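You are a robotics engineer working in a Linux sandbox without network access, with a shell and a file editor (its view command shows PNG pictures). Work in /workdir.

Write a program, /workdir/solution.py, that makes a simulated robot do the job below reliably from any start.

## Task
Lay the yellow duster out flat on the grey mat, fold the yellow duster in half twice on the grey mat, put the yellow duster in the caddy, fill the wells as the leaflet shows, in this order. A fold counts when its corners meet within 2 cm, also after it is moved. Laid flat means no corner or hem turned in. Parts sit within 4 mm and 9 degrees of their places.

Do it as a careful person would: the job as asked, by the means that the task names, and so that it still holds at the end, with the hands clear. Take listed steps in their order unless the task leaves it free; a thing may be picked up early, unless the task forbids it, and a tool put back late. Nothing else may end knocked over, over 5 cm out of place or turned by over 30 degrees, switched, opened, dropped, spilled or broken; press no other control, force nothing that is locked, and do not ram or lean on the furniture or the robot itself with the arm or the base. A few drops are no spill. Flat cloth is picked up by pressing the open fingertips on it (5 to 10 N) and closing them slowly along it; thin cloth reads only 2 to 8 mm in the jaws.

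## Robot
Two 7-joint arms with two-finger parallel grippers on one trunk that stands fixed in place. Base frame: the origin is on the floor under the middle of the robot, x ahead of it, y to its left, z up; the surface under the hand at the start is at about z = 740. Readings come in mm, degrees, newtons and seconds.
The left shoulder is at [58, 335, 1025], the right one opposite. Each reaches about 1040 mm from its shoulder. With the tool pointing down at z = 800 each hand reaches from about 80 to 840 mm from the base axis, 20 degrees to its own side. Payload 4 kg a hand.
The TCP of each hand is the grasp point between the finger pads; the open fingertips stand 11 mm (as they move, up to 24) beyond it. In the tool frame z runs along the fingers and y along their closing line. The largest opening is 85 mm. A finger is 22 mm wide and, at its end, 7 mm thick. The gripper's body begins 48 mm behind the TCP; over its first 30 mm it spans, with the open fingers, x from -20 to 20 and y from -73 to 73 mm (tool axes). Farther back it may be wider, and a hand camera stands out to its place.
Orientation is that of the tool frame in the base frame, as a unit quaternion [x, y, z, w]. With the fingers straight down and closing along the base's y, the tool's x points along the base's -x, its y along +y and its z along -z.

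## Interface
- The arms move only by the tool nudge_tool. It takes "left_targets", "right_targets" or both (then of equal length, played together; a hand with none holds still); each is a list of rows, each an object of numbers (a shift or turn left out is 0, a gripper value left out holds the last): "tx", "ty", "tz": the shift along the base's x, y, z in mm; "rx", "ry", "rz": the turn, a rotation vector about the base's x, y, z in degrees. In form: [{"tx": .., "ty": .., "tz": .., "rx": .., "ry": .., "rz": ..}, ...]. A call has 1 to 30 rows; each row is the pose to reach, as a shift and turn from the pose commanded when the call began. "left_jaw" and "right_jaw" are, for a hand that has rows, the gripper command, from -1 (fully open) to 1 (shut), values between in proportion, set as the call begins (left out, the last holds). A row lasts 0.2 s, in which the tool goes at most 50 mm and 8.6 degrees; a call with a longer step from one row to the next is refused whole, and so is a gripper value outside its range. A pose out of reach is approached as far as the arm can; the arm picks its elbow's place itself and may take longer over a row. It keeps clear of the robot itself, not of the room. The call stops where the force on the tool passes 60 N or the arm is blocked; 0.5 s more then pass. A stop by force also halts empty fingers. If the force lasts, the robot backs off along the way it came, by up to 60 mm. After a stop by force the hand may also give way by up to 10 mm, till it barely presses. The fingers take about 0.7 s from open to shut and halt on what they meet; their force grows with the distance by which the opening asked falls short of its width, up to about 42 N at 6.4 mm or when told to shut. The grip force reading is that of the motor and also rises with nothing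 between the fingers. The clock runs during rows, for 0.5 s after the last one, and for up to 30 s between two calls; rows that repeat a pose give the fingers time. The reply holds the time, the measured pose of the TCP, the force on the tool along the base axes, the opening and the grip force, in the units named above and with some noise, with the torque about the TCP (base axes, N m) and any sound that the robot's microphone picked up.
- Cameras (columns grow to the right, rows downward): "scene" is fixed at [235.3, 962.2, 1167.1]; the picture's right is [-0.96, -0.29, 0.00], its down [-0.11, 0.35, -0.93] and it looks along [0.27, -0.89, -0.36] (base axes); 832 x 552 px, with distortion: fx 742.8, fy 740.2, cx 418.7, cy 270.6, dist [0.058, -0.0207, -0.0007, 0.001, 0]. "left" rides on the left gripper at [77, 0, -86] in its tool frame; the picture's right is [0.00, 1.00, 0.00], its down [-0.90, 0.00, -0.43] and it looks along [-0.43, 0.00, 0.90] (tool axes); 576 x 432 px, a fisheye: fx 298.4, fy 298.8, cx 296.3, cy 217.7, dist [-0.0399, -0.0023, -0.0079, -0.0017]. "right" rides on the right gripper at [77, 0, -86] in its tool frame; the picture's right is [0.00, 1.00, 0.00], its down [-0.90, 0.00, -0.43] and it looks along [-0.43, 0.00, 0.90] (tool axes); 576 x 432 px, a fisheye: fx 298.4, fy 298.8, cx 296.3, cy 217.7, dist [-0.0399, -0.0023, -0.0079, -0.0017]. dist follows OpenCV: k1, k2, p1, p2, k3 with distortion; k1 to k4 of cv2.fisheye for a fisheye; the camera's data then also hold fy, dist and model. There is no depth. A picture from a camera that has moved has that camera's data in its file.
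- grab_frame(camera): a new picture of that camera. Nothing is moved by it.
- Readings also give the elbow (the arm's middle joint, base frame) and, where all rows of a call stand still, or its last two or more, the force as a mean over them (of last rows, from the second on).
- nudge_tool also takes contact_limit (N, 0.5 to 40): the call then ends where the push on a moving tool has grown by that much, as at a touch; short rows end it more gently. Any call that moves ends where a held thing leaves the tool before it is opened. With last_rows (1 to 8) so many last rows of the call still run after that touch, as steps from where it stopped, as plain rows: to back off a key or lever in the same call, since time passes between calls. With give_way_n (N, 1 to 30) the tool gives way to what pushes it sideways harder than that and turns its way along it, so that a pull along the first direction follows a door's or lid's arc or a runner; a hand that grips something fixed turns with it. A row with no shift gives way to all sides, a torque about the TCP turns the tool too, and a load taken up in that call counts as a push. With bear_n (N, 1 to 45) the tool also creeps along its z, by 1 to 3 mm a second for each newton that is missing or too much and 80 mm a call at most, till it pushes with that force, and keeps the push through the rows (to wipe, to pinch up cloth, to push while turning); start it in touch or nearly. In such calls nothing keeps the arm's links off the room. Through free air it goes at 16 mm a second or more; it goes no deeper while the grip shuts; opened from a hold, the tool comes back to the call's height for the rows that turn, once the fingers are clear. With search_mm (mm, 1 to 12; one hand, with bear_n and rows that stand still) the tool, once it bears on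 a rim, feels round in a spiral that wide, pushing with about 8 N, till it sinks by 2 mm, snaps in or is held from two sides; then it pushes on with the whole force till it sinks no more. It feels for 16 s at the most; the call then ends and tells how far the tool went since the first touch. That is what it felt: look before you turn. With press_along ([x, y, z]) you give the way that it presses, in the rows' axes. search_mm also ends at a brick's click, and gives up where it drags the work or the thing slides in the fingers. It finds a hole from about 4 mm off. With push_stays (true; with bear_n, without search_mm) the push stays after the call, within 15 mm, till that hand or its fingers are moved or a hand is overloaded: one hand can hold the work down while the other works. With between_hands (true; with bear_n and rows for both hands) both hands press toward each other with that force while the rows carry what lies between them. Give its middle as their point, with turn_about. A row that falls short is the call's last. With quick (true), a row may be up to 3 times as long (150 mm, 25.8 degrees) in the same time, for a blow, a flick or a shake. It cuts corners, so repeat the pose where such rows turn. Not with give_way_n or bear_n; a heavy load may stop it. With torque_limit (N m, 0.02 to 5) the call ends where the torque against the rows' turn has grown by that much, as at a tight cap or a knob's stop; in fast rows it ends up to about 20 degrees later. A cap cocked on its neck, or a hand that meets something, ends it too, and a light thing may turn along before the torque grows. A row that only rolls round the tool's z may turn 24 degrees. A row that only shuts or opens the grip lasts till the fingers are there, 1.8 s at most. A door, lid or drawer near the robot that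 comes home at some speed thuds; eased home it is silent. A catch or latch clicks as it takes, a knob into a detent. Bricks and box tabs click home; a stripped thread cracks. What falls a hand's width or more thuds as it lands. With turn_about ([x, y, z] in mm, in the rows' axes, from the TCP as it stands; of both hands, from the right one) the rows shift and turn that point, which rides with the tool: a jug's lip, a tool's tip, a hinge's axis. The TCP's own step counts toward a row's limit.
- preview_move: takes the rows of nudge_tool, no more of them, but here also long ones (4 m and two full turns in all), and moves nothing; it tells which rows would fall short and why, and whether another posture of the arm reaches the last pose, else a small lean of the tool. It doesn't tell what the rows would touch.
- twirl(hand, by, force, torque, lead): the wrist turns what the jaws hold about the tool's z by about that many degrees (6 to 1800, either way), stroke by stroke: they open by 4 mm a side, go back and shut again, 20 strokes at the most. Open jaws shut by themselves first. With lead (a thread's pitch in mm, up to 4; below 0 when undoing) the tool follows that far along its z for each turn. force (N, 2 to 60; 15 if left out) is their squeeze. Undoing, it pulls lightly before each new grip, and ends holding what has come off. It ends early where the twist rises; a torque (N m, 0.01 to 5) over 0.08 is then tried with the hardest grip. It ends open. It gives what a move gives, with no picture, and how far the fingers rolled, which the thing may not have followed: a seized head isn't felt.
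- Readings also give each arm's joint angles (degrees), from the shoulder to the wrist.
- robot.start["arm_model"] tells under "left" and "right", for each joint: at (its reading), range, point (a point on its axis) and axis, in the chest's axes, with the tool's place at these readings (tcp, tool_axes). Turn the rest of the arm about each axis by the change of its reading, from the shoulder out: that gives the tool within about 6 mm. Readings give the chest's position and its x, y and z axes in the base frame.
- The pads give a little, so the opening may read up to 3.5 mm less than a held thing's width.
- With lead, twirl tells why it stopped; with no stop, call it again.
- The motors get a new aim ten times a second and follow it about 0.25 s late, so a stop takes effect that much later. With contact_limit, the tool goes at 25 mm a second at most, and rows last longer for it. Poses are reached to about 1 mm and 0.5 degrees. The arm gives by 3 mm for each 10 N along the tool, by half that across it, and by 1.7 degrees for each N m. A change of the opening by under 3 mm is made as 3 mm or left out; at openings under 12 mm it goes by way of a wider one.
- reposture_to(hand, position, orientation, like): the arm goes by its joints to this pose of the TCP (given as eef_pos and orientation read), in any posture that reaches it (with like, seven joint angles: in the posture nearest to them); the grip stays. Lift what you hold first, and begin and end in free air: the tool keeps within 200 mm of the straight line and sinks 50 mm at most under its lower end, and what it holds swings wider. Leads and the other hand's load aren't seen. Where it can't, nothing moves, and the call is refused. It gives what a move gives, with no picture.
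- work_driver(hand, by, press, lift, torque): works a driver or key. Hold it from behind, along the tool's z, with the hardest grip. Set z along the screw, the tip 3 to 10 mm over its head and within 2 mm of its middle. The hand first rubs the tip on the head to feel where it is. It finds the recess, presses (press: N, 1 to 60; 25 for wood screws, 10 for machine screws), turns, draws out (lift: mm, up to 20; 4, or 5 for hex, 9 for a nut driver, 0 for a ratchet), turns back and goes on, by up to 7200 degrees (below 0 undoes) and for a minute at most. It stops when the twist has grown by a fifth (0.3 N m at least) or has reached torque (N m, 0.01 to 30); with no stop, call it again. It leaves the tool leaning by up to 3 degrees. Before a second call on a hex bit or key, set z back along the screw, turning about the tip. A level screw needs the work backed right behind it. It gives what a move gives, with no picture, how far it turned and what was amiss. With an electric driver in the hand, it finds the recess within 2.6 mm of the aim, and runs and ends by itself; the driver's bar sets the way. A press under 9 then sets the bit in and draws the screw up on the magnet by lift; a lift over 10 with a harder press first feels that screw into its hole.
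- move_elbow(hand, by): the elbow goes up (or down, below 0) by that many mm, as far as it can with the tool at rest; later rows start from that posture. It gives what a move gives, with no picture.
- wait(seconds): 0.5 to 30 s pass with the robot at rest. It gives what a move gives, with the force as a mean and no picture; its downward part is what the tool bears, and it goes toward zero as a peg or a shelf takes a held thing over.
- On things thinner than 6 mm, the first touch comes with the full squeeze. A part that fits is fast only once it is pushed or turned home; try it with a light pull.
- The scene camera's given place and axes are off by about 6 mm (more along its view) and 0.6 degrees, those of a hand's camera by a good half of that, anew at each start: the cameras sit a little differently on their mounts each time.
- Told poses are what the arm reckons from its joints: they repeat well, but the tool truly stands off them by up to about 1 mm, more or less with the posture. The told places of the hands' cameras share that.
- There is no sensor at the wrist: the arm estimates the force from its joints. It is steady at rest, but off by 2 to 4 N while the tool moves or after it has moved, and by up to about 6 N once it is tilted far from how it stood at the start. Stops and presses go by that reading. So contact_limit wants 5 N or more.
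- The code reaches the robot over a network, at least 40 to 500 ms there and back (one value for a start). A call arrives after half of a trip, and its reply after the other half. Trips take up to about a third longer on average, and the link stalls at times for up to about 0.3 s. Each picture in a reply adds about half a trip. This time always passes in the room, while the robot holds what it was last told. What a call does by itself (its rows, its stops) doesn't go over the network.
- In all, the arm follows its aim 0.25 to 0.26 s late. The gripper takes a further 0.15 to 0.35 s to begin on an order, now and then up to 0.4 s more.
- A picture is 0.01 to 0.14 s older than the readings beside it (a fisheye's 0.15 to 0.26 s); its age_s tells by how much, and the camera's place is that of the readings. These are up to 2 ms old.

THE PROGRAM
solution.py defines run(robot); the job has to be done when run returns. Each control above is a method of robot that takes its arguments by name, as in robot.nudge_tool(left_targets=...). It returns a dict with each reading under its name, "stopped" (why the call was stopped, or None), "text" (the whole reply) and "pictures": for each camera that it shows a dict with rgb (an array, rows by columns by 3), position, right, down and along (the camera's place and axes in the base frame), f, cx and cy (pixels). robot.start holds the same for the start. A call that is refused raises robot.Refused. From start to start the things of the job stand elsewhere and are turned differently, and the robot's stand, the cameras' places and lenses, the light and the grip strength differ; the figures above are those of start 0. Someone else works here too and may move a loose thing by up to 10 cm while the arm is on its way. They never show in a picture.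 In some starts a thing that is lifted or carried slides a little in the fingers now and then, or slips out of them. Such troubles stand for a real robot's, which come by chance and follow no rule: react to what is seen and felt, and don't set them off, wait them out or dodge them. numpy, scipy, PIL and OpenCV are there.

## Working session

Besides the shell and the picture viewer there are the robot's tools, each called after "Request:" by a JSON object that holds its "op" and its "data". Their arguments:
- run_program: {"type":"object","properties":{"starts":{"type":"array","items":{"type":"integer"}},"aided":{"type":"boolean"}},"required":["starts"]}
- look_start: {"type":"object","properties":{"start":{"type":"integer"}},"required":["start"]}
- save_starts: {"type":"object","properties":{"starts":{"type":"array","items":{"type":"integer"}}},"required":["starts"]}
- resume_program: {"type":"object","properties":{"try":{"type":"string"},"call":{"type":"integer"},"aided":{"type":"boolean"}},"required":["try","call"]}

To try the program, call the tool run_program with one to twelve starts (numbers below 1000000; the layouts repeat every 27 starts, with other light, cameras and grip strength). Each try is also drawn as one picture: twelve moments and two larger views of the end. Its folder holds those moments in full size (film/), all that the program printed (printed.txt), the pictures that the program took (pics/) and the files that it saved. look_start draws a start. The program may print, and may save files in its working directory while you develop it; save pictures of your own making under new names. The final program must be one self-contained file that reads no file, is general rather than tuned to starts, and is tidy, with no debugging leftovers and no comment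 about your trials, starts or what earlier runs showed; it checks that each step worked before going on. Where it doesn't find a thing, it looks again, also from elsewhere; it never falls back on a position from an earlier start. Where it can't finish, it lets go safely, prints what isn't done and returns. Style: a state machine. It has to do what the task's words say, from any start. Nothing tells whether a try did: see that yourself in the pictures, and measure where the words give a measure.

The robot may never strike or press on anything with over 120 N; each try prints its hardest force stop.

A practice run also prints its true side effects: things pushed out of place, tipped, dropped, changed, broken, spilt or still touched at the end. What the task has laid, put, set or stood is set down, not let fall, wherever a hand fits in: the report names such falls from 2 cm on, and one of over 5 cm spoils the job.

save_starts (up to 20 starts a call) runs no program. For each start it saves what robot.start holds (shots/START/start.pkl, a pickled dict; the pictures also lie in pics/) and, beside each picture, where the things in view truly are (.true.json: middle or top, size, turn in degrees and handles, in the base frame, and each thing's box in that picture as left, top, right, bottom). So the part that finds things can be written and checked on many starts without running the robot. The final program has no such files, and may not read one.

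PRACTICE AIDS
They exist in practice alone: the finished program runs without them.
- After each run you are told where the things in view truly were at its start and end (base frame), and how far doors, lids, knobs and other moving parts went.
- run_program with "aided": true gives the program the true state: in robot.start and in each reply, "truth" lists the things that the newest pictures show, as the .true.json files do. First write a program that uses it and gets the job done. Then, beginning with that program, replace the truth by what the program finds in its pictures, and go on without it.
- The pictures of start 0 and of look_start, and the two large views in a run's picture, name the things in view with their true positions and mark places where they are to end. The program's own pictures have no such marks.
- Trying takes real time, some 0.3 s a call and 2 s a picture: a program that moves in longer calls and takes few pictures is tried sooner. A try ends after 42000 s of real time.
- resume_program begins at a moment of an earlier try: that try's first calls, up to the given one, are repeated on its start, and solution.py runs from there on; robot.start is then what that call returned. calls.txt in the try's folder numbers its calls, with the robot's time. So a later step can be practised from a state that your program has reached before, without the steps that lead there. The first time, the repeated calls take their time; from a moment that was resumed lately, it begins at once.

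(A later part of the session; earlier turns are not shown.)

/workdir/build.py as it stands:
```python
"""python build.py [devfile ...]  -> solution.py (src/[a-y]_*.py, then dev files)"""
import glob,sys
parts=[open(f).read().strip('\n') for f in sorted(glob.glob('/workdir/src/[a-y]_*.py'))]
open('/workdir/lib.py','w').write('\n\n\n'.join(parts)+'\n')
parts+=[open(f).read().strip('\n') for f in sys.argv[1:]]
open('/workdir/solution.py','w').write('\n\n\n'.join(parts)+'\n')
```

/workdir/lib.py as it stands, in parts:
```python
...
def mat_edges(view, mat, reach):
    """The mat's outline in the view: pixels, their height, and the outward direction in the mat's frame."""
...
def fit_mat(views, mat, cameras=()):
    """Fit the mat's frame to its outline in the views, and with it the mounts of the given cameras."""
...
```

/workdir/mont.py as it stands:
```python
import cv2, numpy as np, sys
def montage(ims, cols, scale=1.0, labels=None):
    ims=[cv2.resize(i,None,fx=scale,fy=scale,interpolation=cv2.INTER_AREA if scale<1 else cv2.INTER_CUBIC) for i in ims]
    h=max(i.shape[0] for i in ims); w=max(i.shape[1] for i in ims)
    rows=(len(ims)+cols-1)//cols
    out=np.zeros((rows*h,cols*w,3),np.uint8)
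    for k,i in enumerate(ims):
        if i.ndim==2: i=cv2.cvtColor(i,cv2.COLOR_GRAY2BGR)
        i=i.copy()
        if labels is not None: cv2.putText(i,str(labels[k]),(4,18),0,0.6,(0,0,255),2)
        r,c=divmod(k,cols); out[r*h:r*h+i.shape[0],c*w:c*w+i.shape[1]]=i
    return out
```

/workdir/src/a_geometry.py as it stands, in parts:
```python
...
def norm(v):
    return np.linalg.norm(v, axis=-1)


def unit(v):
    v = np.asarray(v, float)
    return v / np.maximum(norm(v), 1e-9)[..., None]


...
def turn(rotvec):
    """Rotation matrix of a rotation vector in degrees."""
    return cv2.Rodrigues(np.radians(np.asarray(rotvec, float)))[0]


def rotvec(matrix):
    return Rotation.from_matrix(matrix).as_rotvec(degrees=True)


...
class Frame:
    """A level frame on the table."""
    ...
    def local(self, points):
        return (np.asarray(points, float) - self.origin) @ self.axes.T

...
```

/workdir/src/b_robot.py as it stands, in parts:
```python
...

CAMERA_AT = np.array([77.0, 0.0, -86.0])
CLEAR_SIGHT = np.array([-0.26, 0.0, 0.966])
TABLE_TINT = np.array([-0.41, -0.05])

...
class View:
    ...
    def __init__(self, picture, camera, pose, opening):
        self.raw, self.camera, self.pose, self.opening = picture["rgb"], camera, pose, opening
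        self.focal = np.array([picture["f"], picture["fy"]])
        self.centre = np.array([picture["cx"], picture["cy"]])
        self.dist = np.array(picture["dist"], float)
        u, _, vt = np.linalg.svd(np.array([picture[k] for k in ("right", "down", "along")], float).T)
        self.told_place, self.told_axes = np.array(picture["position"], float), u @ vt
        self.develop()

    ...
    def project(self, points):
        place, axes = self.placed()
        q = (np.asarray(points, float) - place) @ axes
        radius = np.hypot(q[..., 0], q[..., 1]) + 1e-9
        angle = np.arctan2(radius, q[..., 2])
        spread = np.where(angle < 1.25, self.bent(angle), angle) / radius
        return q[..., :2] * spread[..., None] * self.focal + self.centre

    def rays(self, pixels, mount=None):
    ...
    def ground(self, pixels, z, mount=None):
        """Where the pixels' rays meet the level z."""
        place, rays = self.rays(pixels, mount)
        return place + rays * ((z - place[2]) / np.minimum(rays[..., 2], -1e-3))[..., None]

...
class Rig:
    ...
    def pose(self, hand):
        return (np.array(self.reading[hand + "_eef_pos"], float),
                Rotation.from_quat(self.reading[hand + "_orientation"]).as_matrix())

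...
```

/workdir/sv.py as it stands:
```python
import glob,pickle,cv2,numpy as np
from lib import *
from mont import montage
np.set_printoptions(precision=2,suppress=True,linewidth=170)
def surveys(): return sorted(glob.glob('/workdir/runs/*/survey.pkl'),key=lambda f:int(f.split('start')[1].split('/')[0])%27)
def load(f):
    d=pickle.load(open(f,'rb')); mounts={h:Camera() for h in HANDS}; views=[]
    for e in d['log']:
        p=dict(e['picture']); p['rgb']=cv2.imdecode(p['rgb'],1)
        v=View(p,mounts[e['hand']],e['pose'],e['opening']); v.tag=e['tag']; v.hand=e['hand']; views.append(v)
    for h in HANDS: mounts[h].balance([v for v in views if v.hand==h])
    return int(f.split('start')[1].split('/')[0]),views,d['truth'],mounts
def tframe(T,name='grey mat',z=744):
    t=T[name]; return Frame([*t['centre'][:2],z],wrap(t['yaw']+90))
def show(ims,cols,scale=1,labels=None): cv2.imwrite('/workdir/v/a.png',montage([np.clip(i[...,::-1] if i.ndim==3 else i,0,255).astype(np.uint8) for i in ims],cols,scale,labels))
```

Request:
{"op": "run_program", "data": {"starts": [41,43,44,46,47,48,49,50,51,52,53], "aided": true}}

```text
start 41: the program ran to its end; ended at 55 s after 22 calls; force stops 0; side effects: none; picture: runs/067_start41/film.png
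truly, at the start (base frame, mm): yellow duster middle [827.0, -426.0, 741.0], its own corners [[1011.0, -545.0, 741.0], [949.0, -252.0, 742.0], [651.0, -309.0, 741.0], [714.0, -597.0, 732.0]], 100% lying open; grey mat top [641.0, -110.0, 744.0], turned -87.0 degrees; caddy top [577.0, 206.0, 746.0], turned -90.0 degrees; caddy middle [626.0, 206.0, 755.0], turned -90.0 degrees; silver paint bottle middle [556.0, 329.0, 773.0], turned 21.0 degrees; gold paint bottle middle [720.0, 382.0, 783.0], turned -38.0 degrees; black paint bottle middle [487.0, 478.0, 783.0], turned 78.0 degrees; white glue bottle middle [847.0, 419.0, 757.0], turned 83.0 degrees; red paint dauber middle [684.0, 515.0, 751.0], turned 179.0 degrees; blue paint dauber middle [531.0, 432.0, 776.0], turned -104.0 degrees; green paint dauber middle [641.0, 515.0, 751.0], turned 1.0 degrees; orange paint dauber middle [612.0, 366.0, 776.0], turned -115.0 degrees; grey mat middle [641.0, -110.0, 742.0], turned -87.0 degrees; bottle board middle [630.0, 420.0, 743.0], turned -90.0 degrees
truly, at the end (base frame, mm): yellow duster middle [827.0, -426.0, 741.0], its own corners [[1011.0, -545.0, 741.0], [949.0, -252.0, 742.0], [651.0, -309.0, 741.0], [714.0, -597.0, 732.0]], 100% lying open; grey mat top [641.0, -110.0, 744.0], turned -87.0 degrees; caddy top [577.0, 206.0, 746.0], turned -90.0 degrees; caddy middle [626.0, 206.0, 755.0], turned -90.0 degrees; silver paint bottle middle [556.0, 329.0, 773.0], turned 21.0 degrees; gold paint bottle middle [720.0, 382.0, 783.0], turned -38.0 degrees; black paint bottle middle [487.0, 478.0, 783.0], turned 78.0 degrees; white glue bottle middle [847.0, 419.0, 757.0], turned 83.0 degrees; red paint dauber middle [684.0, 515.0, 751.0], turned 179.0 degrees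; blue paint dauber middle [531.0, 432.0, 776.0], turned -104.0 degrees; green paint dauber middle [641.0, 515.0, 751.0], turned 1.0 degrees; orange paint dauber middle [612.0, 366.0, 776.0], turned -115.0 degrees; grey mat middle [641.0, -110.0, 742.0], turned -87.0 degrees

start 43: the program ran to its end; ended at 55 s after 22 calls; force stops 0; side effects: none; picture: runs/067_start43/film.png
truly, at the start (base frame, mm): yellow duster middle [748.0, -341.0, 741.0], its own corners [[926.0, -468.0, 741.0], [873.0, -170.0, 742.0], [576.0, -224.0, 741.0], [635.0, -499.0, 765.0]], 100% lying open; grey mat top [533.0, -19.0, 744.0], turned -92.0 degrees; caddy top [503.0, 311.0, 746.0], turned -91.0 degrees; caddy middle [552.0, 310.0, 755.0], turned -91.0 degrees; silver paint bottle middle [565.0, 488.0, 783.0], turned -90.0 degrees; gold paint bottle middle [420.0, 543.0, 783.0], turned -97.0 degrees; black paint bottle middle [724.0, 488.0, 755.0], turned -90.0 degrees; white glue bottle middle [438.0, 489.0, 792.0], turned -126.0 degrees; red paint dauber middle [587.0, 552.0, 776.0], turned -175.0 degrees; blue paint dauber middle [709.0, 578.0, 751.0], turned 90.0 degrees; green paint dauber middle [372.0, 499.0, 770.0], turned 180.0 degrees; orange paint dauber middle [509.0, 615.0, 751.0], turned 179.0 degrees; grey mat middle [533.0, -19.0, 742.0], turned -92.0 degrees; bottle board middle [530.0, 520.0, 743.0], turned -90.0 degrees
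truly, at the end (base frame, mm): yellow duster middle [748.0, -341.0, 741.0], its own corners [[926.0, -468.0, 741.0], [873.0, -170.0, 742.0], [576.0, -224.0, 741.0], [635.0, -499.0, 765.0]], 100% lying open; grey mat top [533.0, -19.0, 744.0], turned -92.0 degrees; caddy top [503.0, 311.0, 746.0], turned -91.0 degrees; caddy middle [552.0, 310.0, 755.0], turned -91.0 degrees; silver paint bottle middle [565.0, 488.0, 783.0], turned -90.0 degrees; gold paint bottle middle [420.0, 543.0, 783.0], turned -97.0 degrees; black paint bottle middle [724.0, 488.0, 755.0], turned -90.0 degrees; white glue bottle middle [438.0, 489.0, 792.0], turned -126.0 degrees; red paint dauber middle [587.0, 552.0, 776.0], turned -175.0 degrees; blue paint dauber middle [709.0, 578.0, 751.0], turned 90.0 degrees; green paint dauber middle [372.0, 499.0, 770.0], turned 180.0 degrees; orange paint dauber middle [509.0, 615.0, 751.0], turned 179.0 degrees; grey mat middle [533.0, -19.0, 742.0], turned -92.0 degrees

start 44: the program ran to its end; ended at 52 s after 22 calls; force stops 0; side effects: none; picture: runs/067_start44/film.png
truly, at the start (base frame, mm): yellow duster middle [662.0, -500.0, 741.0], its own corners [[869.0, -579.0, 741.0], [741.0, -304.0, 742.0], [465.0, -428.0, 741.0], [604.0, -600.0, 746.0]], 100% lying open; grey mat top [495.0, -170.0, 744.0], turned -88.0 degrees; caddy top [431.0, 170.0, 746.0], turned -90.0 degrees; caddy middle [480.0, 170.0, 755.0], turned -90.0 degrees; silver paint bottle middle [516.0, 360.0, 783.0], turned -82.0 degrees; gold paint bottle middle [576.0, 432.0, 783.0], turned -82.0 degrees; black paint bottle middle [488.0, 415.0, 783.0], turned 65.0 degrees; white glue bottle middle [672.0, 373.0, 757.0], turned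 -59.0 degrees; red paint dauber middle [415.0, 364.0, 776.0], turned -47.0 degrees; blue paint dauber middle [368.0, 405.0, 776.0], turned -82.0 degrees; green paint dauber middle [338.0, 359.0, 776.0], turned -118.0 degrees; orange paint dauber middle [382.0, 318.0, 776.0], turned -78.0 degrees; grey mat middle [495.0, -170.0, 742.0], turned -88.0 degrees; bottle board middle [477.0, 387.0, 743.0], turned -82.0 degrees; caddy leaflet middle [803.0, 181.0, 873.0], turned -88.0 degrees
truly, at the end (base frame, mm): yellow duster middle [662.0, -500.0, 741.0], its own corners [[869.0, -579.0, 741.0], [741.0, -304.0, 742.0], [465.0, -428.0, 741.0], [604.0, -600.0, 746.0]], 100% lying open; grey mat top [495.0, -170.0, 744.0], turned -88.0 degrees; caddy top [431.0, 170.0, 746.0], turned -90.0 degrees; caddy middle [480.0, 170.0, 755.0], turned -90.0 degrees; silver paint bottle middle [516.0, 360.0, 783.0], turned -82.0 degrees; gold paint bottle middle [576.0, 432.0, 783.0], turned -82.0 degrees; black paint bottle middle [488.0, 415.0, 783.0], turned 65.0 degrees; white glue bottle middle [672.0, 373.0, 757.0], turned -59.0 degrees; red paint dauber middle [415.0, 364.0, 776.0], turned -47.0 degrees; blue paint dauber middle [368.0, 405.0, 776.0], turned -82.0 degrees; green paint dauber middle [338.0, 359.0, 776.0], turned -118.0 degrees; orange paint dauber middle [382.0, 318.0, 776.0], turned -78.0 degrees; grey mat middle [495.0, -170.0, 742.0], turned -88.0 degrees

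start 46: the program ran to its end; ended at 54 s after 22 calls; force stops 0; side effects: none; picture: runs/067_start46/film.png
truly, at the start (base frame, mm): yellow duster middle [697.0, -361.0, 740.0], its own corners [[893.0, -461.0, 741.0], [796.0, -174.0, 742.0], [508.0, -271.0, 741.0], [620.0, -462.0, 753.0]], 99% lying open; grey mat top [545.0, -10.0, 744.0], turned -91.0 degrees; caddy top [478.0, 308.0, 746.0], turned -91.0 degrees; caddy middle [527.0, 307.0, 755.0], turned -91.0 degrees; silver paint bottle middle [575.0, 460.0, 783.0], turned -141.0 degrees; gold paint bottle middle [688.0, 628.0, 755.0], turned -18.0 degrees; black paint bottle middle [490.0, 525.0, 783.0], turned 73.0 degrees; white glue bottle middle [737.0, 480.0, 757.0], turned 93.0 degrees; red paint dauber middle [538.0, 433.0, 751.0], turned 64.0 degrees; blue paint dauber middle [425.0, 527.0, 776.0], turned -22.0 degrees; green paint dauber middle [632.0, 546.0, 776.0], turned -180.0 degrees; orange paint dauber middle [345.0, 501.0, 751.0], turned -89.0 degrees; grey mat middle [545.0, -10.0, 742.0], turned -91.0 degrees; bottle board middle [530.0, 520.0, 743.0], turned -90.0 degrees
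truly, at the end (base frame, mm): yellow duster middle [697.0, -361.0, 740.0], its own corners [[893.0, -461.0, 741.0], [796.0, -174.0, 742.0], [508.0, -271.0, 741.0], [620.0, -462.0, 753.0]], 99% lying open; grey mat top [545.0, -10.0, 744.0], turned -91.0 degrees; caddy top [478.0, 308.0, 746.0], turned -91.0 degrees; caddy middle [527.0, 307.0, 755.0], turned -91.0 degrees; silver paint bottle middle [575.0, 460.0, 783.0], turned -141.0 degrees; gold paint bottle middle [688.0, 628.0, 755.0], turned -18.0 degrees; black paint bottle middle [490.0, 525.0, 783.0], turned 73.0 degrees; white glue bottle middle [737.0, 480.0, 757.0], turned 93.0 degrees; red paint dauber middle [538.0, 433.0, 751.0], turned 64.0 degrees; blue paint dauber middle [425.0, 527.0, 776.0], turned -22.0 degrees; green paint dauber middle [632.0, 546.0, 776.0], turned -180.0 degrees; orange paint dauber middle [345.0, 501.0, 751.0], turned -89.0 degrees; grey mat middle [545.0, -10.0, 742.0], turned -91.0 degrees

start 47: the program ran to its end; ended at 57 s after 22 calls; force stops 0; side effects: none; picture: runs/067_start47/film.png
truly, at the start (base frame, mm): yellow duster middle [712.0, -327.0, 741.0], its own corners [[923.0, -394.0, 741.0], [782.0, -126.0, 742.0], [512.0, -264.0, 741.0], [663.0, -499.0, 749.0]], 100% lying open; grey mat top [543.0, 10.0, 744.0], turned -92.0 degrees; caddy top [481.0, 320.0, 746.0], turned -90.0 degrees; caddy middle [530.0, 320.0, 755.0], turned -90.0 degrees; silver paint bottle middle [534.0, 457.0, 783.0], turned 176.0 degrees; gold paint bottle middle [417.0, 489.0, 783.0], turned 33.0 degrees; black paint bottle middle [659.0, 534.0, 783.0], turned -179.0 degrees; white glue bottle middle [492.0, 560.0, 792.0], turned 50.0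 degrees; red paint dauber middle [406.0, 540.0, 776.0], turned 17.0 degrees; blue paint dauber middle [545.0, 505.0, 776.0], turned -3.0 degrees; green paint dauber middle [491.0, 435.0, 772.0], turned 12.0 degrees; orange paint dauber middle [651.0, 580.0, 776.0], turned 179.0 degrees; grey mat middle [543.0, 10.0, 742.0], turned -92.0 degrees; bottle board middle [523.0, 515.0, 743.0], turned -90.0 degrees; caddy leaflet middle [873.0, 274.0, 873.0], turned -96.0 degrees
truly, at the end (base frame, mm): yellow duster middle [712.0, -327.0, 741.0], its own corners [[923.0, -394.0, 741.0], [782.0, -126.0, 742.0], [512.0, -264.0, 741.0], [663.0, -499.0, 749.0]], 100% lying open; grey mat top [543.0, 10.0, 744.0], turned -92.0 degrees; caddy top [481.0, 320.0, 746.0], turned -90.0 degrees; caddy middle [530.0, 320.0, 755.0], turned -90.0 degrees; silver paint bottle middle [534.0, 457.0, 783.0], turned 176.0 degrees; gold paint bottle middle [417.0, 489.0, 783.0], turned 33.0 degrees; black paint bottle middle [659.0, 534.0, 783.0], turned -179.0 degrees; white glue bottle middle [492.0, 560.0, 792.0], turned 50.0 degrees; red paint dauber middle [406.0, 540.0, 776.0], turned 17.0 degrees; blue paint dauber middle [545.0, 505.0, 776.0], turned -3.0 degrees; green paint dauber middle [491.0, 435.0, 772.0], turned 12.0 degrees; orange paint dauber middle [651.0, 580.0, 776.0], turned 179.0 degrees; grey mat middle [543.0, 10.0, 742.0], turned -92.0 degrees

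start 48: the program ran to its end; ended at 51 s after 22 calls; force stops 0; side effects: none; picture: runs/067_start48/film.png
truly, at the start (base frame, mm): yellow duster middle [807.0, -434.0, 741.0], its own corners [[990.0, -552.0, 741.0], [924.0, -257.0, 742.0], [630.0, -328.0, 741.0], [709.0, -598.0, 719.0]], 100% lying open; grey mat top [588.0, -125.0, 744.0], turned -89.0 degrees; caddy top [518.0, 210.0, 746.0], turned -88.0 degrees; caddy middle [567.0, 212.0, 755.0], turned -88.0 degrees; silver paint bottle middle [618.0, 361.0, 783.0], turned -133.0 degrees; gold paint bottle middle [736.0, 431.0, 777.0], turned 92.0 degrees; black paint bottle middle [607.0, 417.0, 783.0], turned -161.0 degrees; white glue bottle middle [710.0, 378.0, 792.0], turned -159.0 degrees; red paint dauber middle [569.0, 523.0, 751.0], turned 3.0 degrees; blue paint dauber middle [563.0, 462.0, 776.0], turned -2.0 degrees; green paint dauber middle [445.0, 383.0, 776.0], turned 34.0 degrees; orange paint dauber middle [489.0, 330.0, 768.0], turned -102.0 degrees; grey mat middle [588.0, -125.0, 742.0], turned -89.0 degrees; bottle board middle [568.0, 420.0, 743.0], turned -90.0 degrees
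truly, at the end (base frame, mm): yellow duster middle [807.0, -434.0, 741.0], its own corners [[990.0, -552.0, 741.0], [924.0, -257.0, 742.0], [630.0, -328.0, 741.0], [709.0, -598.0, 719.0]], 100% lying open; grey mat top [588.0, -125.0, 744.0], turned -89.0 degrees; caddy top [518.0, 210.0, 746.0], turned -88.0 degrees; caddy middle [567.0, 212.0, 755.0], turned -88.0 degrees; silver paint bottle middle [618.0, 361.0, 783.0], turned -133.0 degrees; gold paint bottle middle [736.0, 431.0, 777.0], turned 92.0 degrees; black paint bottle middle [607.0, 417.0, 783.0], turned -161.0 degrees; white glue bottle middle [710.0, 378.0, 792.0], turned -159.0 degrees; red paint dauber middle [569.0, 523.0, 751.0], turned 3.0 degrees; blue paint dauber middle [563.0, 462.0, 776.0], turned -2.0 degrees; green paint dauber middle [445.0, 383.0, 776.0], turned 34.0 degrees; orange paint dauber middle [489.0, 330.0, 768.0], turned -102.0 degrees; grey mat middle [588.0, -125.0, 742.0], turned -89.0 degrees

start 49: the program ran to its end; ended at 58 s after 22 calls; force stops 0; side effects: none; picture: runs/067_start49/film.png
truly, at the start (base frame, mm): yellow duster middle [771.0, -455.0, 740.0], its own corners [[966.0, -560.0, 741.0], [877.0, -271.0, 742.0], [585.0, -356.0, 741.0], [685.0, -599.0, 763.0]], 100% lying open; grey mat top [595.0, -124.0, 744.0], turned -86.0 degrees; caddy top [528.0, 214.0, 746.0], turned -88.0 degrees; caddy middle [577.0, 216.0, 755.0], turned -88.0 degrees; silver paint bottle middle [631.0, 457.0, 783.0], turned 150.0 degrees; gold paint bottle middle [711.0, 434.0, 783.0], turned -167.0 degrees; black paint bottle middle [493.0, 527.0, 755.0], turned 178.0 degrees; white glue bottle middle [606.0, 376.0, 792.0], turned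 28.0 degrees; red paint dauber middle [496.0, 361.0, 776.0], turned 30.0 degrees; blue paint dauber middle [699.0, 525.0, 751.0], turned 178.0 degrees; green paint dauber middle [453.0, 441.0, 776.0], turned 150.0 degrees; orange paint dauber middle [720.0, 377.0, 776.0], turned -115.0 degrees; grey mat middle [595.0, -124.0, 742.0], turned -86.0 degrees; bottle board middle [587.0, 419.0, 743.0], turned -88.0 degrees; caddy leaflet middle [917.0, 267.0, 873.0], turned -95.0 degrees
truly, at the end (base frame, mm): yellow duster middle [771.0, -455.0, 740.0], its own corners [[966.0, -560.0, 741.0], [877.0, -271.0, 742.0], [585.0, -356.0, 741.0], [685.0, -599.0, 763.0]], 100% lying open; grey mat top [595.0, -124.0, 744.0], turned -86.0 degrees; caddy top [528.0, 214.0, 746.0], turned -88.0 degrees; caddy middle [577.0, 216.0, 755.0], turned -88.0 degrees; silver paint bottle middle [631.0, 457.0, 783.0], turned 150.0 degrees; gold paint bottle middle [711.0, 434.0, 783.0], turned -167.0 degrees; black paint bottle middle [493.0, 527.0, 755.0], turned 178.0 degrees; white glue bottle middle [606.0, 376.0, 792.0], turned 28.0 degrees; red paint dauber middle [496.0, 361.0, 776.0], turned 30.0 degrees; blue paint dauber middle [699.0, 525.0, 751.0], turned 178.0 degrees; green paint dauber middle [453.0, 441.0, 776.0], turned 150.0 degrees; orange paint dauber middle [720.0, 377.0, 776.0], turned -115.0 degrees; grey mat middle [595.0, -124.0, 742.0], turned -86.0 degrees

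start 50: the program ran to its end; ended at 62 s after 22 calls; force stops 0; side effects: none; picture: runs/067_start50/film.png
truly, at the start (base frame, mm): yellow duster middle [632.0, -336.0, 740.0], its own corners [[802.0, -477.0, 741.0], [772.0, -176.0, 742.0], [470.0, -201.0, 741.0], [502.0, -495.0, 728.0]], 100% lying open; grey mat top [445.0, 0.0, 744.0], turned -89.0 degrees; caddy top [367.0, 320.0, 746.0], turned -94.0 degrees; caddy middle [416.0, 316.0, 755.0], turned -94.0 degrees; silver paint bottle middle [545.0, 493.0, 783.0], turned 55.0 degrees; gold paint bottle middle [580.0, 569.0, 783.0], turned 25.0 degrees; black paint bottle middle [492.0, 583.0, 783.0], turned 63.0 degrees; white glue bottle middle [335.0, 591.0, 792.0], turned -34.0 degrees; red paint dauber middle [499.0, 516.0, 776.0], turned -180.0 degrees; blue paint dauber middle [430.0, 622.0, 751.0], turned 176.0 degrees; green paint dauber middle [397.0, 551.0, 776.0], turned 179.0 degrees; orange paint dauber middle [272.0, 530.0, 770.0], turned -174.0 degrees; grey mat middle [445.0, 0.0, 742.0], turned -89.0 degrees; bottle board middle [438.0, 525.0, 743.0], turned -95.0 degrees; caddy leaflet middle [766.0, 309.0, 873.0], turned -94.0 degrees
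truly, at the end (base frame, mm): yellow duster middle [632.0, -336.0, 740.0], its own corners [[802.0, -477.0, 741.0], [772.0, -176.0, 742.0], [470.0, -201.0, 741.0], [502.0, -495.0, 728.0]], 100% lying open; grey mat top [445.0, 0.0, 744.0], turned -89.0 degrees; caddy top [367.0, 320.0, 746.0], turned -94.0 degrees; caddy middle [416.0, 316.0, 755.0], turned -94.0 degrees; silver paint bottle middle [545.0, 493.0, 783.0], turned 55.0 degrees; gold paint bottle middle [580.0, 569.0, 783.0], turned 25.0 degrees; black paint bottle middle [492.0, 583.0, 783.0], turned 63.0 degrees; white glue bottle middle [335.0, 591.0, 792.0], turned -34.0 degrees; red paint dauber middle [499.0, 516.0, 776.0], turned -180.0 degrees; blue paint dauber middle [430.0, 622.0, 751.0], turned 176.0 degrees; green paint dauber middle [397.0, 551.0, 776.0], turned 179.0 degrees; orange paint dauber middle [272.0, 530.0, 770.0], turned -174.0 degrees; grey mat middle [445.0, 0.0, 742.0], turned -89.0 degrees

start 51: the program ran to its end; ended at 58 s after 22 calls; force stops 0; side effects: none; picture: runs/067_start51/film.png
truly, at the start (base frame, mm): yellow duster middle [580.0, -333.0, 741.0], its own corners [[796.0, -381.0, 741.0], [632.0, -127.0, 746.0], [374.0, -287.0, 741.0], [536.0, -499.0, 769.0]], 100% lying open; grey mat top [502.0, 1.0, 744.0], turned -89.0 degrees; caddy top [447.0, 313.0, 746.0], turned -92.0 degrees; caddy middle [496.0, 312.0, 755.0], turned -92.0 degrees; silver paint bottle middle [402.0, 532.0, 783.0], turned 97.0 degrees; gold paint bottle middle [596.0, 593.0, 783.0], turned -41.0 degrees; black paint bottle middle [432.0, 487.0, 783.0], turned 25.0 degrees; white glue bottle middle [382.0, 658.0, 757.0], turned -165.0 degrees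; red paint dauber middle [590.0, 451.0, 770.0], turned 144.0 degrees; blue paint dauber middle [457.0, 626.0, 751.0], turned 12.0 degrees; green paint dauber middle [504.0, 441.0, 751.0], turned -144.0 degrees; orange paint dauber middle [477.0, 514.0, 776.0], turned 53.0 degrees; grey mat middle [502.0, 1.0, 742.0], turned -89.0 degrees; bottle board middle [510.0, 541.0, 743.0], turned -78.0 degrees; caddy leaflet middle [816.0, 351.0, 873.0], turned -88.0 degrees
truly, at the end (base frame, mm): yellow duster middle [580.0, -333.0, 741.0], its own corners [[796.0, -381.0, 741.0], [632.0, -127.0, 746.0], [374.0, -287.0, 741.0], [536.0, -499.0, 769.0]], 100% lying open; grey mat top [502.0, 1.0, 744.0], turned -89.0 degrees; caddy top [447.0, 313.0, 746.0], turned -92.0 degrees; caddy middle [496.0, 312.0, 755.0], turned -92.0 degrees; silver paint bottle middle [402.0, 532.0, 783.0], turned 97.0 degrees; gold paint bottle middle [596.0, 593.0, 783.0], turned -41.0 degrees; black paint bottle middle [432.0, 487.0, 783.0], turned 25.0 degrees; white glue bottle middle [382.0, 658.0, 757.0], turned -165.0 degrees; red paint dauber middle [590.0, 451.0, 770.0], turned 144.0 degrees; blue paint dauber middle [457.0, 626.0, 751.0], turned 12.0 degrees; green paint dauber middle [504.0, 441.0, 751.0], turned -144.0 degrees; orange paint dauber middle [477.0, 514.0, 776.0], turned 53.0 degrees; grey mat middle [502.0, 1.0, 742.0], turned -89.0 degrees

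start 52: the program ran to its end; ended at 54 s after 22 calls; force stops 0; side effects: none; picture: runs/067_start52/film.png
truly, at the start (base frame, mm): yellow duster middle [707.0, -308.0, 741.0], its own corners [[927.0, -333.0, 741.0], [737.0, -97.0, 743.0], [498.0, -284.0, 741.0], [687.0, -499.0, 765.0]], 100% lying open; grey mat top [545.0, -1.0, 744.0], turned -91.0 degrees; caddy top [473.0, 314.0, 746.0], turned -92.0 degrees; caddy middle [522.0, 312.0, 755.0], turned -92.0 degrees; silver paint bottle middle [568.0, 494.0, 783.0], turned -87.0 degrees; gold paint bottle middle [720.0, 540.0, 755.0], turned 92.0 degrees; black paint bottle middle [570.0, 546.0, 783.0], turned -2.0 degrees; white glue bottle middle [646.0, 474.0, 792.0], turned -123.0 degrees; red paint dauber middle [464.0, 620.0, 751.0], turned -176.0 degrees; blue paint dauber middle [372.0, 488.0, 770.0], turned 78.0 degrees; green paint dauber middle [480.0, 433.0, 768.0], turned 178.0 degrees; orange paint dauber middle [645.0, 626.0, 751.0], turned -176.0 degrees; bottle board middle [531.0, 524.0, 743.0], turned -87.0 degrees; grey mat middle [545.0, -1.0, 742.0], turned -91.0 degrees; caddy leaflet middle [850.0, 279.0, 873.0], turned -89.0 degrees
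truly, at the end (base frame, mm): yellow duster middle [707.0, -308.0, 741.0], its own corners [[927.0, -333.0, 741.0], [737.0, -97.0, 743.0], [498.0, -284.0, 741.0], [687.0, -499.0, 765.0]], 100% lying open; grey mat top [545.0, -1.0, 744.0], turned -91.0 degrees; caddy top [473.0, 314.0, 746.0], turned -92.0 degrees; caddy middle [522.0, 312.0, 755.0], turned -92.0 degrees; silver paint bottle middle [568.0, 494.0, 783.0], turned -87.0 degrees; gold paint bottle middle [720.0, 540.0, 755.0], turned 92.0 degrees; black paint bottle middle [570.0, 546.0, 783.0], turned -2.0 degrees; white glue bottle middle [646.0, 474.0, 792.0], turned -123.0 degrees; red paint dauber middle [464.0, 620.0, 751.0], turned -176.0 degrees; blue paint dauber middle [372.0, 488.0, 770.0], turned 78.0 degrees; green paint dauber middle [480.0, 433.0, 768.0], turned 178.0 degrees; orange paint dauber middle [645.0, 626.0, 751.0], turned -176.0 degrees; grey mat middle [545.0, -1.0, 742.0], turned -91.0 degrees

start 53: the program ran to its end; ended at 49 s after 22 calls; force stops 0; side effects: none; picture: runs/067_start53/film.png
truly, at the start (base frame, mm): yellow duster middle [759.0, -430.0, 741.0], its own corners [[909.0, -593.0, 740.0], [921.0, -291.0, 742.0], [618.0, -273.0, 745.0], [606.0, -575.0, 741.0]], 100% lying open; grey mat top [544.0, -118.0, 744.0], turned -92.0 degrees; caddy top [467.0, 214.0, 746.0], turned -93.0 degrees; caddy middle [516.0, 212.0, 755.0], turned -93.0 degrees; silver paint bottle middle [574.0, 425.0, 783.0], turned 177.0 degrees; gold paint bottle middle [643.0, 483.0, 783.0], turned 122.0 degrees; black paint bottle middle [526.0, 419.0, 783.0], turned 74.0 degrees; white glue bottle middle [647.0, 400.0, 792.0], turned -121.0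 degrees; red paint dauber middle [443.0, 482.0, 776.0], turned -163.0 degrees; blue paint dauber middle [548.0, 344.0, 751.0], turned -176.0 degrees; green paint dauber middle [390.0, 426.0, 776.0], turned -105.0 degrees; orange paint dauber middle [547.0, 488.0, 776.0], turned 114.0 degrees; grey mat middle [544.0, -118.0, 742.0], turned -92.0 degrees; bottle board middle [515.0, 438.0, 743.0], turned -88.0 degrees
truly, at the end (base frame, mm): yellow duster middle [759.0, -430.0, 741.0], its own corners [[909.0, -593.0, 740.0], [921.0, -291.0, 742.0], [618.0, -273.0, 745.0], [606.0, -575.0, 741.0]], 100% lying open; grey mat top [544.0, -118.0, 744.0], turned -92.0 degrees; caddy top [467.0, 214.0, 746.0], turned -93.0 degrees; caddy middle [516.0, 212.0, 755.0], turned -93.0 degrees; silver paint bottle middle [574.0, 425.0, 783.0], turned 177.0 degrees; gold paint bottle middle [643.0, 483.0, 783.0], turned 122.0 degrees; black paint bottle middle [526.0, 419.0, 783.0], turned 74.0 degrees; white glue bottle middle [647.0, 400.0, 792.0], turned -121.0 degrees; red paint dauber middle [443.0, 482.0, 776.0], turned -163.0 degrees; blue paint dauber middle [548.0, 344.0, 751.0], turned -176.0 degrees; green paint dauber middle [390.0, 426.0, 776.0], turned -105.0 degrees; orange paint dauber middle [547.0, 488.0, 776.0], turned 114.0 degrees; grey mat middle [544.0, -118.0, 742.0], turned -92.0 degrees
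```

```bash
cd /workdir; cat > /tmp/t2.py <<'E'
import sys; sys.path.insert(0,'/workdir')
from sv import *
from scipy.ndimage import map_coordinates, gaussian_filter1d
def lines(g):
    hw,L,y,dx=g; out=[]
    for s in (-1,1):
        out+=[([dx+hw,s*y,L-z],[0,0,1.],[-1.,0,0]) for z in (6,12,18,24,30)]
        out+=[([dx-hw,s*y,L-z],[0,0,1.],[1.,0,0]) for z in (6,12,18,24,30)]
        out+=[([dx+x,s*y,L],[1.,0,0],[0,0,-1.]) for x in (-6,-3,0,3,6)]
    return [np.array(a) for a in zip(*out)]
G0=[11,11,42.5,0]
def pad_edges(v,pose):
    P,D,I=lines(G0); p,R=pose
    uv=v.project(p+P@R.T); t=unit(v.project(p+(P+D)@R.T)-uv); n=t[:,::-1]*[1,-1]; n*=-np.sign(((v.project(p+(P+I)@R.T)-uv)*n).sum(1))[:,None]
    st=np.arange(-9,9.1,.25); q=uv[:,None,None]+n[:,None,None]*st[None,:,None,None]+t[:,None,None]*np.arange(-3,4)[None,None,:,None]
    g=v.rgb.mean(2); prof=map_coordinates(g,[q[...,1],q[...,0]],order=1).mean(2)
    grad=gaussian_filter1d(prof,3,axis=1,order=1); out=[];ok=[]
    for pr,gr in zip(prof,grad):
        k=np.flatnonzero((gr[1:-1]>gr[:-2])&(gr[1:-1]>=gr[2:])&(gr[1:-1]>1.0))
        if len(k)==0: ok.append(False); out.append(0); continue
        k=k[0]+1; ok.append(True); out.append(st[k]+.25*.5*(gr[k-1]-gr[k+1])/(gr[k-1]-2*gr[k]+gr[k+1]))
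    return np.array(ok),uv+n*np.array(out)[:,None]
data=[]
for f in surveys():
    if '067' not in f: continue
    s,views,T,cams=load(f); M=tframe(T)
    vs=[v for v in views if v.tag in('start','mat')]
    m=fit_mat(vs,M,list(cams.values()))
    if s<44: print([((v.told_place-v.pose[0])@v.pose[1]).round(1).tolist() for v in vs])
    edges=[mat_edges(v,m,4) for v in vs]; pads=[pad_edges(v,v.pose) for v in vs]
    data.append((s,vs,M,m,cams,edges,pads))
def res(d,x,g):
    s,vs,M,m,cams,edges,pads=d; fr=Frame([x[0],x[1],744],x[2]); a=[];b=[]; P,D,I=lines(g[:4])
    for v,(px,z,sd),(ok,uv) in zip(vs,edges,pads):
        p=x[3:].reshape(2,-1)[HANDS.index(v.hand)]
        Q=v.ground(px,z,p); a.append(((fr.local(Q)*sd).sum(1)-180)*300/norm(Q-v.told_place)-g[4])
        c,r=v.rays(uv[ok],p); c=(c-v.pose[0])@v.pose[1]; r=r@v.pose[1]
        n=unit(np.cross(r,D[ok])); n*=np.sign((n*I[ok]).sum(1))[:,None]; b.append(((P[ok]-c)*n).sum(1))
    return np.concatenate(a),np.concatenate(b)
S=np.tile([2.5,2.5,4,.25,.25,.25],2); rob=lambda g:g/(1+g*g)**.4
def one(d,x,g):
    a,b=res(d,x,g); return np.r_[rob(a*1.5),rob(b*3),x[3:]/S]
X=[np.r_[d[3].origin[:2],d[3].yaw,d[4]['left'].mount,d[4]['right'].mount] for d in data]; g=np.r_[G0,0.]
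import scipy.sparse as sp
def allres(z): return np.concatenate([one(d,z[5+15*i:20+15*i],z[:5]) for i,d in enumerate(data)])
z=np.r_[g,np.concatenate(X)]; ns=[len(one(d,x,g)) for d,x in zip(data,X)]
J=sp.hstack([np.ones((sum(ns),5)),sp.block_diag([np.ones((n,15)) for n in ns])])
z=least_squares(allres,z,jac_sparsity=J,x_scale='jac',max_nfev=30).x; print('geom',z[:5])
for i,d in enumerate(data):
    x=z[5+15*i:20+15*i]; a,b=res(d,x,z[:5])
    print(d[0],'%.2f %.2f %d'%(1.48*np.median(abs(a)),1.48*np.median(abs(b)),len(b)),(x[:2]-d[2].origin[:2]).round(1),(X[i][:2]-d[2].origin[:2]).round(1),x[3:].round(1),(X[i]-x)[3:9].round(1))
E
time python /tmp/t2.py
```

```text
[[76.0, 0.4, -86.5], [76.6, -0.8, -85.9], [76.8, 0.6, -85.7], [76.7, 0.2, -85.7], [77.7, 0.2, -86.4], [76.5, -0.1, -86.7], [76.4, 0.1, -86.5]]
[[77.5, 0.0, -86.2], [76.6, 0.7, -85.8], [77.4, 0.1, -85.2], [78.0, 1.1, -86.1], [77.2, -0.6, -85.6], [76.5, 0.9, -86.0], [77.8, -0.3, -86.7]]
geom [11.97 11.39 42.69  0.57 -0.75]
41 0.38 0.32 210 [-0.7  0.3] [-0.7  0.3] [ 2.8 -1.7 -6.7  0.2  0.3 -0.   2.1 -0.6  2.8 -0.2  0.4 -0.1] [ 0.3 -0.2 -2.4 -0.1 -0.1  0.1]
43 0.40 0.24 204 [-0.1  0.1] [-0.1  0.3] [ 0.2  4.1 -1.2 -0.1 -0.   0.  -1.1 -1.5  0.3 -0.   0.2 -0.6] [-0.3 -0.9 -2.5 -0.2  0.   0. ]
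44 0.27 0.25 202 [-0.3 -0.6] [-0.3 -0.7] [-0.6  0.5  0.9  0.4  0.2  0.2 -3.   1.5  4.3 -0.2  0.3 -0.2] [-0.3 -1.2 -2.4 -0.2  0.   0. ]
46 0.43 0.33 202 [ 0.5 -0.7] [ 0.6 -0.8] [ 2.7 -0.4  0.1  0.6 -0.1  0.1  2.2 -0.4  2.6 -0.4  0.3  0. ] [-0.1 -0.1 -1.9 -0.1  0.   0. ]
47 0.35 0.50 193 [-1.3 -0.8] [-1.2 -0.8] [ 3.2  0.   6.   0.  -0.   0.  -0.7  3.  -3.4  0.   0.3  0.2] [-0.9 -0.2 -2.4 -0.1  0.1  0. ]
48 0.42 0.43 206 [1.3 0.9] [1.4 1. ] [ 3.1  0.5 -3.5 -0.3  0.5  0.3 -3.2 -1.3  6.4  0.   0.   0.5] [-0.1  1.1 -2.   0.1 -0.   0.1]
49 0.41 0.35 208 [-0.3  0.6] [-0.3  0.9] [-0.8  0.1  2.8 -0.3  0.5 -0.2  2.8 -2.2 -7.9  0.  -0.2  0.2] [ 0.9  0.8 -2.4  0.  -0.1 -0. ]
50 0.29 0.22 204 [0.2 0.4] [0.2 0.3] [ 0.1 -1.7 -6.5  0.1  0.7  0.  -0.7  1.9  2.8 -0.   0.5 -0.1] [ 1.3  0.1 -2.2 -0.1 -0.2 -0.1]
51 0.34 0.29 201 [-0.1  0.9] [0.2 0.7] [-4.4 -3.2 -0.9  0.1  0.3 -0.1  2.2  4.5  4.5  0.2  0.3  0.1] [ 1.  -0.7 -2.3 -0.1 -0.1 -0.1]
52 0.28 0.22 203 [ 0. -0.] [ 0.2 -0.1] [-1.6  1.6  4.6  0.2 -0.1 -0.2  0.5  4.2 -2.6 -0.1  0.1  0. ] [ 1.  -0.7 -2.1 -0.2 -0.1 -0. ]
53 0.35 0.29 203 [-0.7  0.3] [-0.7  0.3] [-0.4 -0.3  4.7  0.3  0.2  0.3  0.3  1.5  1.3  0.4  0.1 -0.1] [-0.  -0.6 -2.5 -0.1 -0.   0. ]
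real	0m28.154s
user	0m27.523s
sys	0m0.640s
```

```bash
cd /workdir; cat > /tmp/t3.py <<'E'
import sys; sys.path.insert(0,'/workdir')
from sv import *
A=[];B=[];Q=[]
for f in surveys():
    if '067' not in f: continue
    s,views,T,cams=load(f)
    for v in views:
        A.append((v.told_place-v.pose[0])@v.pose[1]); B.append(rotvec(v.pose[1].T@v.told_axes@turn([0,0,-90]))); Q.append(v.pose[1])
A=np.array(A);B=np.array(B); print(A.mean(0),A.std(0),B.mean(0),B.std(0)); print(A[:14].T)
W=np.einsum('nij,nj->ni',np.array(Q),A-A.mean(0)); print(W[:14].T)
E
python /tmp/t3.py; cat runs/067_start41/pics/002_left.json; tail -c 1500 runs/067_start41/calls.txt
```

```text
[ 76.89   0.07 -86.11] [0.56 0.53 0.46] [  0.01 -25.52   0.02] [0.09 0.09 0.1 ]
[[ 76.    76.6   76.52  76.81  76.02  76.69  76.38  76.33  77.12  77.23  77.23  77.68  76.49  76.37]
 [  0.4   -0.8   -0.31   0.59  -0.4    0.2   -0.46  -0.21   0.67   0.58   0.2    0.18  -0.11   0.08]
 [-86.5  -85.9  -86.66 -85.73 -85.66 -85.74 -86.09 -85.49 -86.09 -86.47 -86.   -86.42 -86.7  -86.45]]
[[ 0.89  0.29  0.23 -0.05  0.46  0.19  0.53  0.09  0.6   0.51  0.21  0.34 -0.24  0.46]
 [ 0.33 -0.87  0.47 -0.51  0.96 -0.14  0.49 -0.64  0.24  0.42  0.3   0.74  0.46  0.14]
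 [ 0.39 -0.21  0.55 -0.41 -0.21 -0.38  0.16 -0.61  0.02  0.26 -0.11  0.28  0.51  0.39]]
1 5.5 s reposture_to
2 6.2 s grab_frame
3 15.6 s reposture_to
4 16.3 s grab_frame
5 20.1 s nudge_tool
6 20.9 s grab_frame
7 21.8 s grab_frame
8 24.7 s nudge_tool
9 25.5 s grab_frame
10 26.4 s grab_frame
11 32.7 s nudge_tool
12 33.5 s grab_frame
13 36.0 s nudge_tool
14 36.8 s grab_frame
15 40.1 s nudge_tool
16 40.9 s grab_frame
17 44.0 s nudge_tool
18 44.7 s grab_frame
19 49.4 s nudge_tool
20 50.2 s grab_frame
21 54.4 s nudge_tool
22 55.2 s grab_framecat: runs/067_start41/pics/002_left.json: No such file or directory
```

```bash
cd /workdir; cat > /tmp/t3.py <<'E'
import sys; sys.path.insert(0,'/workdir')
from sv import *
s,views,T,cams=load('runs/066_start28/survey.pkl')
for v in views[-6:]: print(v.told_place,v.pose[0],rotvec(v.told_axes),rotvec(v.pose[1]))
AX=turn([0,-25.52,0])@turn([0,0,90])
for f in surveys():
    if '067' not in f: continue
    s,views,T,cams=load(f); M=tframe(T); out=[]
    vs=[v for v in views if v.tag in('start','mat')]; told=[(v.told_place,v.told_axes) for v in vs]
    for mode in range(4):
        for v,(p,R) in zip(vs,told):
            v.told_place=v.pose[0]+v.pose[1]@[76.9,0,-86.1] if mode&1 else p; v.told_axes=v.pose[1]@AX if mode&2 else R
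        m=fit_mat(vs,M,list(cams.values())); r=[]
        for v in vs:
            px,z,sd=mat_edges(v,m,4); P=v.ground(px,z); r.append(((m.local(P)*sd).sum(1)-180)*300/norm(P-v.told_place))
        out.append('%.2f %s'%(1.48*np.median(abs(np.concatenate(r))),(m.origin-M.origin)[:2].round(1)))
    print(s,*out)
E
python /tmp/t3.py
```

```text
[445.1 -60.4 937.5] [444.8  17.2 851.3] [   0.12 -175.47  -39.86] [-127.38  127.02   -0.  ]
[444.5 -61.4 937.7] [444.3  16.2 851.5] [   0.15 -175.48  -39.86] [-127.38  127.02   -0.  ]
[444.5 -61.4 937.8] [444.2  16.2 851.5] [   0.15 -175.48  -39.86] [-127.38  127.02   -0.  ]
[444.5 -61.4 937.7] [444.2  16.2 851.5] [   0.16 -175.48  -39.86] [-127.38  127.02   -0.  ]
[444.5 -61.4 937.8] [444.2  16.2 851.5] [   0.16 -175.48  -39.86] [-127.38  127.02   -0.  ]
[444.5 -61.4 937.8] [444.2  16.2 851.5] [   0.16 -175.48  -39.86] [-127.38  127.02   -0.  ]
41 0.46 [-0.7  0.3] 0.41 [-0.9  0.3] 0.46 [-0.7  0.7] 0.39 [-0.9  0.6]
43 0.51 [-0.1  0.3] 0.30 [0.2 0.3] 0.56 [0.3 0.6] 0.37 [0.5 0.4]
44 0.29 [-0.3 -0.7] 0.22 [-0.2 -0.5] 0.42 [ 0.1 -0.5] 0.33 [ 0.1 -0.4]
46 0.36 [ 0.6 -0.8] 0.32 [ 0.5 -0.5] 0.30 [ 0.2 -1.3] 0.30 [ 0.1 -0.9]
47 0.35 [-1.2 -0.8] 0.44 [-1.2 -0.6] 0.57 [-0.8 -0.2] 0.46 [-0.8  0.1]
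48 0.35 [1.4 1. ] 0.29 [1.3 1.3] 0.43 [0.7 0.4] 0.32 [0.5 0.7]
49 0.37 [-0.3  0.9] 0.28 [-0.7  0.8] 0.40 [-0.5  0.4] 0.37 [-0.9  0.4]
50 0.27 [0.2 0.3] 0.45 [-0.2  0.1] 0.39 [ 0.  -0.2] 0.34 [-0.3 -0.4]
51 0.42 [0.2 0.7] 0.26 [0.6 0.2] 0.57 [-0.1  1.3] 0.28 [0.2 0.8]
52 0.26 [ 0.2 -0.1] 0.31 [-0.1 -0.6] 0.33 [0.6 0.4] 0.30 [ 0.3 -0.2]
53 0.29 [-0.7  0.3] 0.38 [-0.9  0.4] 0.40 [-0.5  0.4] 0.38 [-0.7  0.6]
```

```bash
cd /workdir; python - <<'E'
s=open('src/b_robot.py').read()
s=s.replace('''CAMERA_AT = np.array([77.0, 0.0, -86.0])
''','''CAMERA_AT = np.array([77.0, 0.0, -86.0])
CAMERA_AXES = turn([0, -25.5, 0]) @ turn([0, 0, 90])
''')
s=s.replace('''        self.raw, self.camera, self.pose, self.opening = picture["rgb"], camera, pose, opening
''','''        self.raw, self.camera, self.opening = picture["rgb"], camera, opening
''')
s=s.replace('''        u, _, vt = np.linalg.svd(np.array([picture[k] for k in ("right", "down", "along")], float).T)
        self.told_place, self.told_axes = np.array(picture["position"], float), u @ vt
''','''        u, _, vt = np.linalg.svd(np.array([picture[k] for k in ("right", "down", "along")]).T + pose[1] @ CAMERA_AXES / 2)
        self.told_place, self.told_axes = (picture["position"] + pose[0] + pose[1] @ CAMERA_AT) / 2, u @ vt
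        tool = self.told_axes @ CAMERA_AXES.T
        self.pose = self.told_place - tool @ CAMERA_AT, tool
''')
open('src/b_robot.py','w').write(s)
E
python build.py; sed -i '/if s<44/d' /tmp/t2.py; time python /tmp/t2.py
```

```text
geom [11.86 10.17 42.24  1.68 -0.66]
41 0.34 0.08 209 [-0.8  0.3] [-0.8  0.4] [ 3.1 -1.1 -7.1  0.2  0.3 -0.   2.3 -0.3  2.8 -0.2  0.4 -0.1] [-0.1 -0.3 -2.2 -0.1 -0.   0.1]
43 0.35 0.07 203 [0.2 0.2] [0.2 0.3] [ 0.2  3.1 -1.9 -0.3 -0.1  0.1 -0.7 -2.2 -0.1 -0.1  0.1 -0.4] [-0.6  0.2 -1.9 -0.   0.1  0. ]
44 0.24 0.08 202 [-0.2 -0.5] [-0.2 -0.5] [-1.   0.   0.2  0.3  0.2  0.2 -2.7  1.3  4.1 -0.2  0.3 -0.1] [ 0.2 -0.7 -1.9 -0.1 -0.   0. ]
46 0.32 0.07 202 [ 0.4 -0.6] [ 0.4 -0.8] [ 2.   0.  -0.3  0.6 -0.   0.1  2.  -0.6  2.4 -0.4  0.4 -0. ] [ 0.5 -0.5 -1.7 -0.1 -0.1  0. ]
47 0.40 0.10 197 [-1.2 -0.4] [-1.1 -0.4] [ 3.   0.5  5.7  0.1  0.   0.  -0.9  2.2 -3.3 -0.1  0.3  0.3] [-0.8 -0.7 -2.2 -0.1  0.1 -0. ]
48 0.33 0.10 206 [1.1 0.9] [1.1 0.9] [ 2.2  0.8 -3.6 -0.3  0.6  0.3 -3.1 -1.   6.4  0.1  0.   0.4] [ 0.9  0.8 -1.9  0.  -0.1  0. ]
49 0.32 0.07 208 [-0.5  0.5] [-0.6  0.7] [-0.3  0.7  2.4 -0.3  0.5 -0.2  3.  -2.3 -7.8 -0.  -0.2  0.1] [ 0.4  0.4 -1.9 -0.  -0.1 -0. ]
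50 0.30 0.07 204 [-0.1  0.1] [-0.1  0. ] [ 0.5 -0.9 -6.8  0.2  0.6 -0.  -0.7  1.9  2.5 -0.   0.5 -0.1] [ 0.7 -0.6 -2.1 -0.1 -0.1 -0. ]
51 0.31 0.08 201 [0.3 0.7] [0.3 0.7] [-3.8 -3.8 -1.5  0.1  0.2 -0.2  2.6  4.3  4.5  0.1  0.3  0.1] [ 0.3  0.  -1.9 -0.  -0.  -0. ]
52 0.27 0.06 203 [ 0.  -0.2] [ 0.2 -0.2] [-0.8  1.9  4.2  0.2 -0.2 -0.2  0.7  3.5 -2.5 -0.2  0.1 -0.1] [ 0.  -0.8 -1.7 -0.2 -0.   0. ]
53 0.35 0.06 203 [-0.7  0.5] [-0.7  0.5] [-0.9 -0.1  4.6  0.3  0.3  0.3  0.   1.   1.1  0.3  0.2  0. ] [ 0.3 -0.8 -2.5 -0.2 -0.   0. ]
real	0m21.256s
user	0m20.999s
sys	0m0.436s
```

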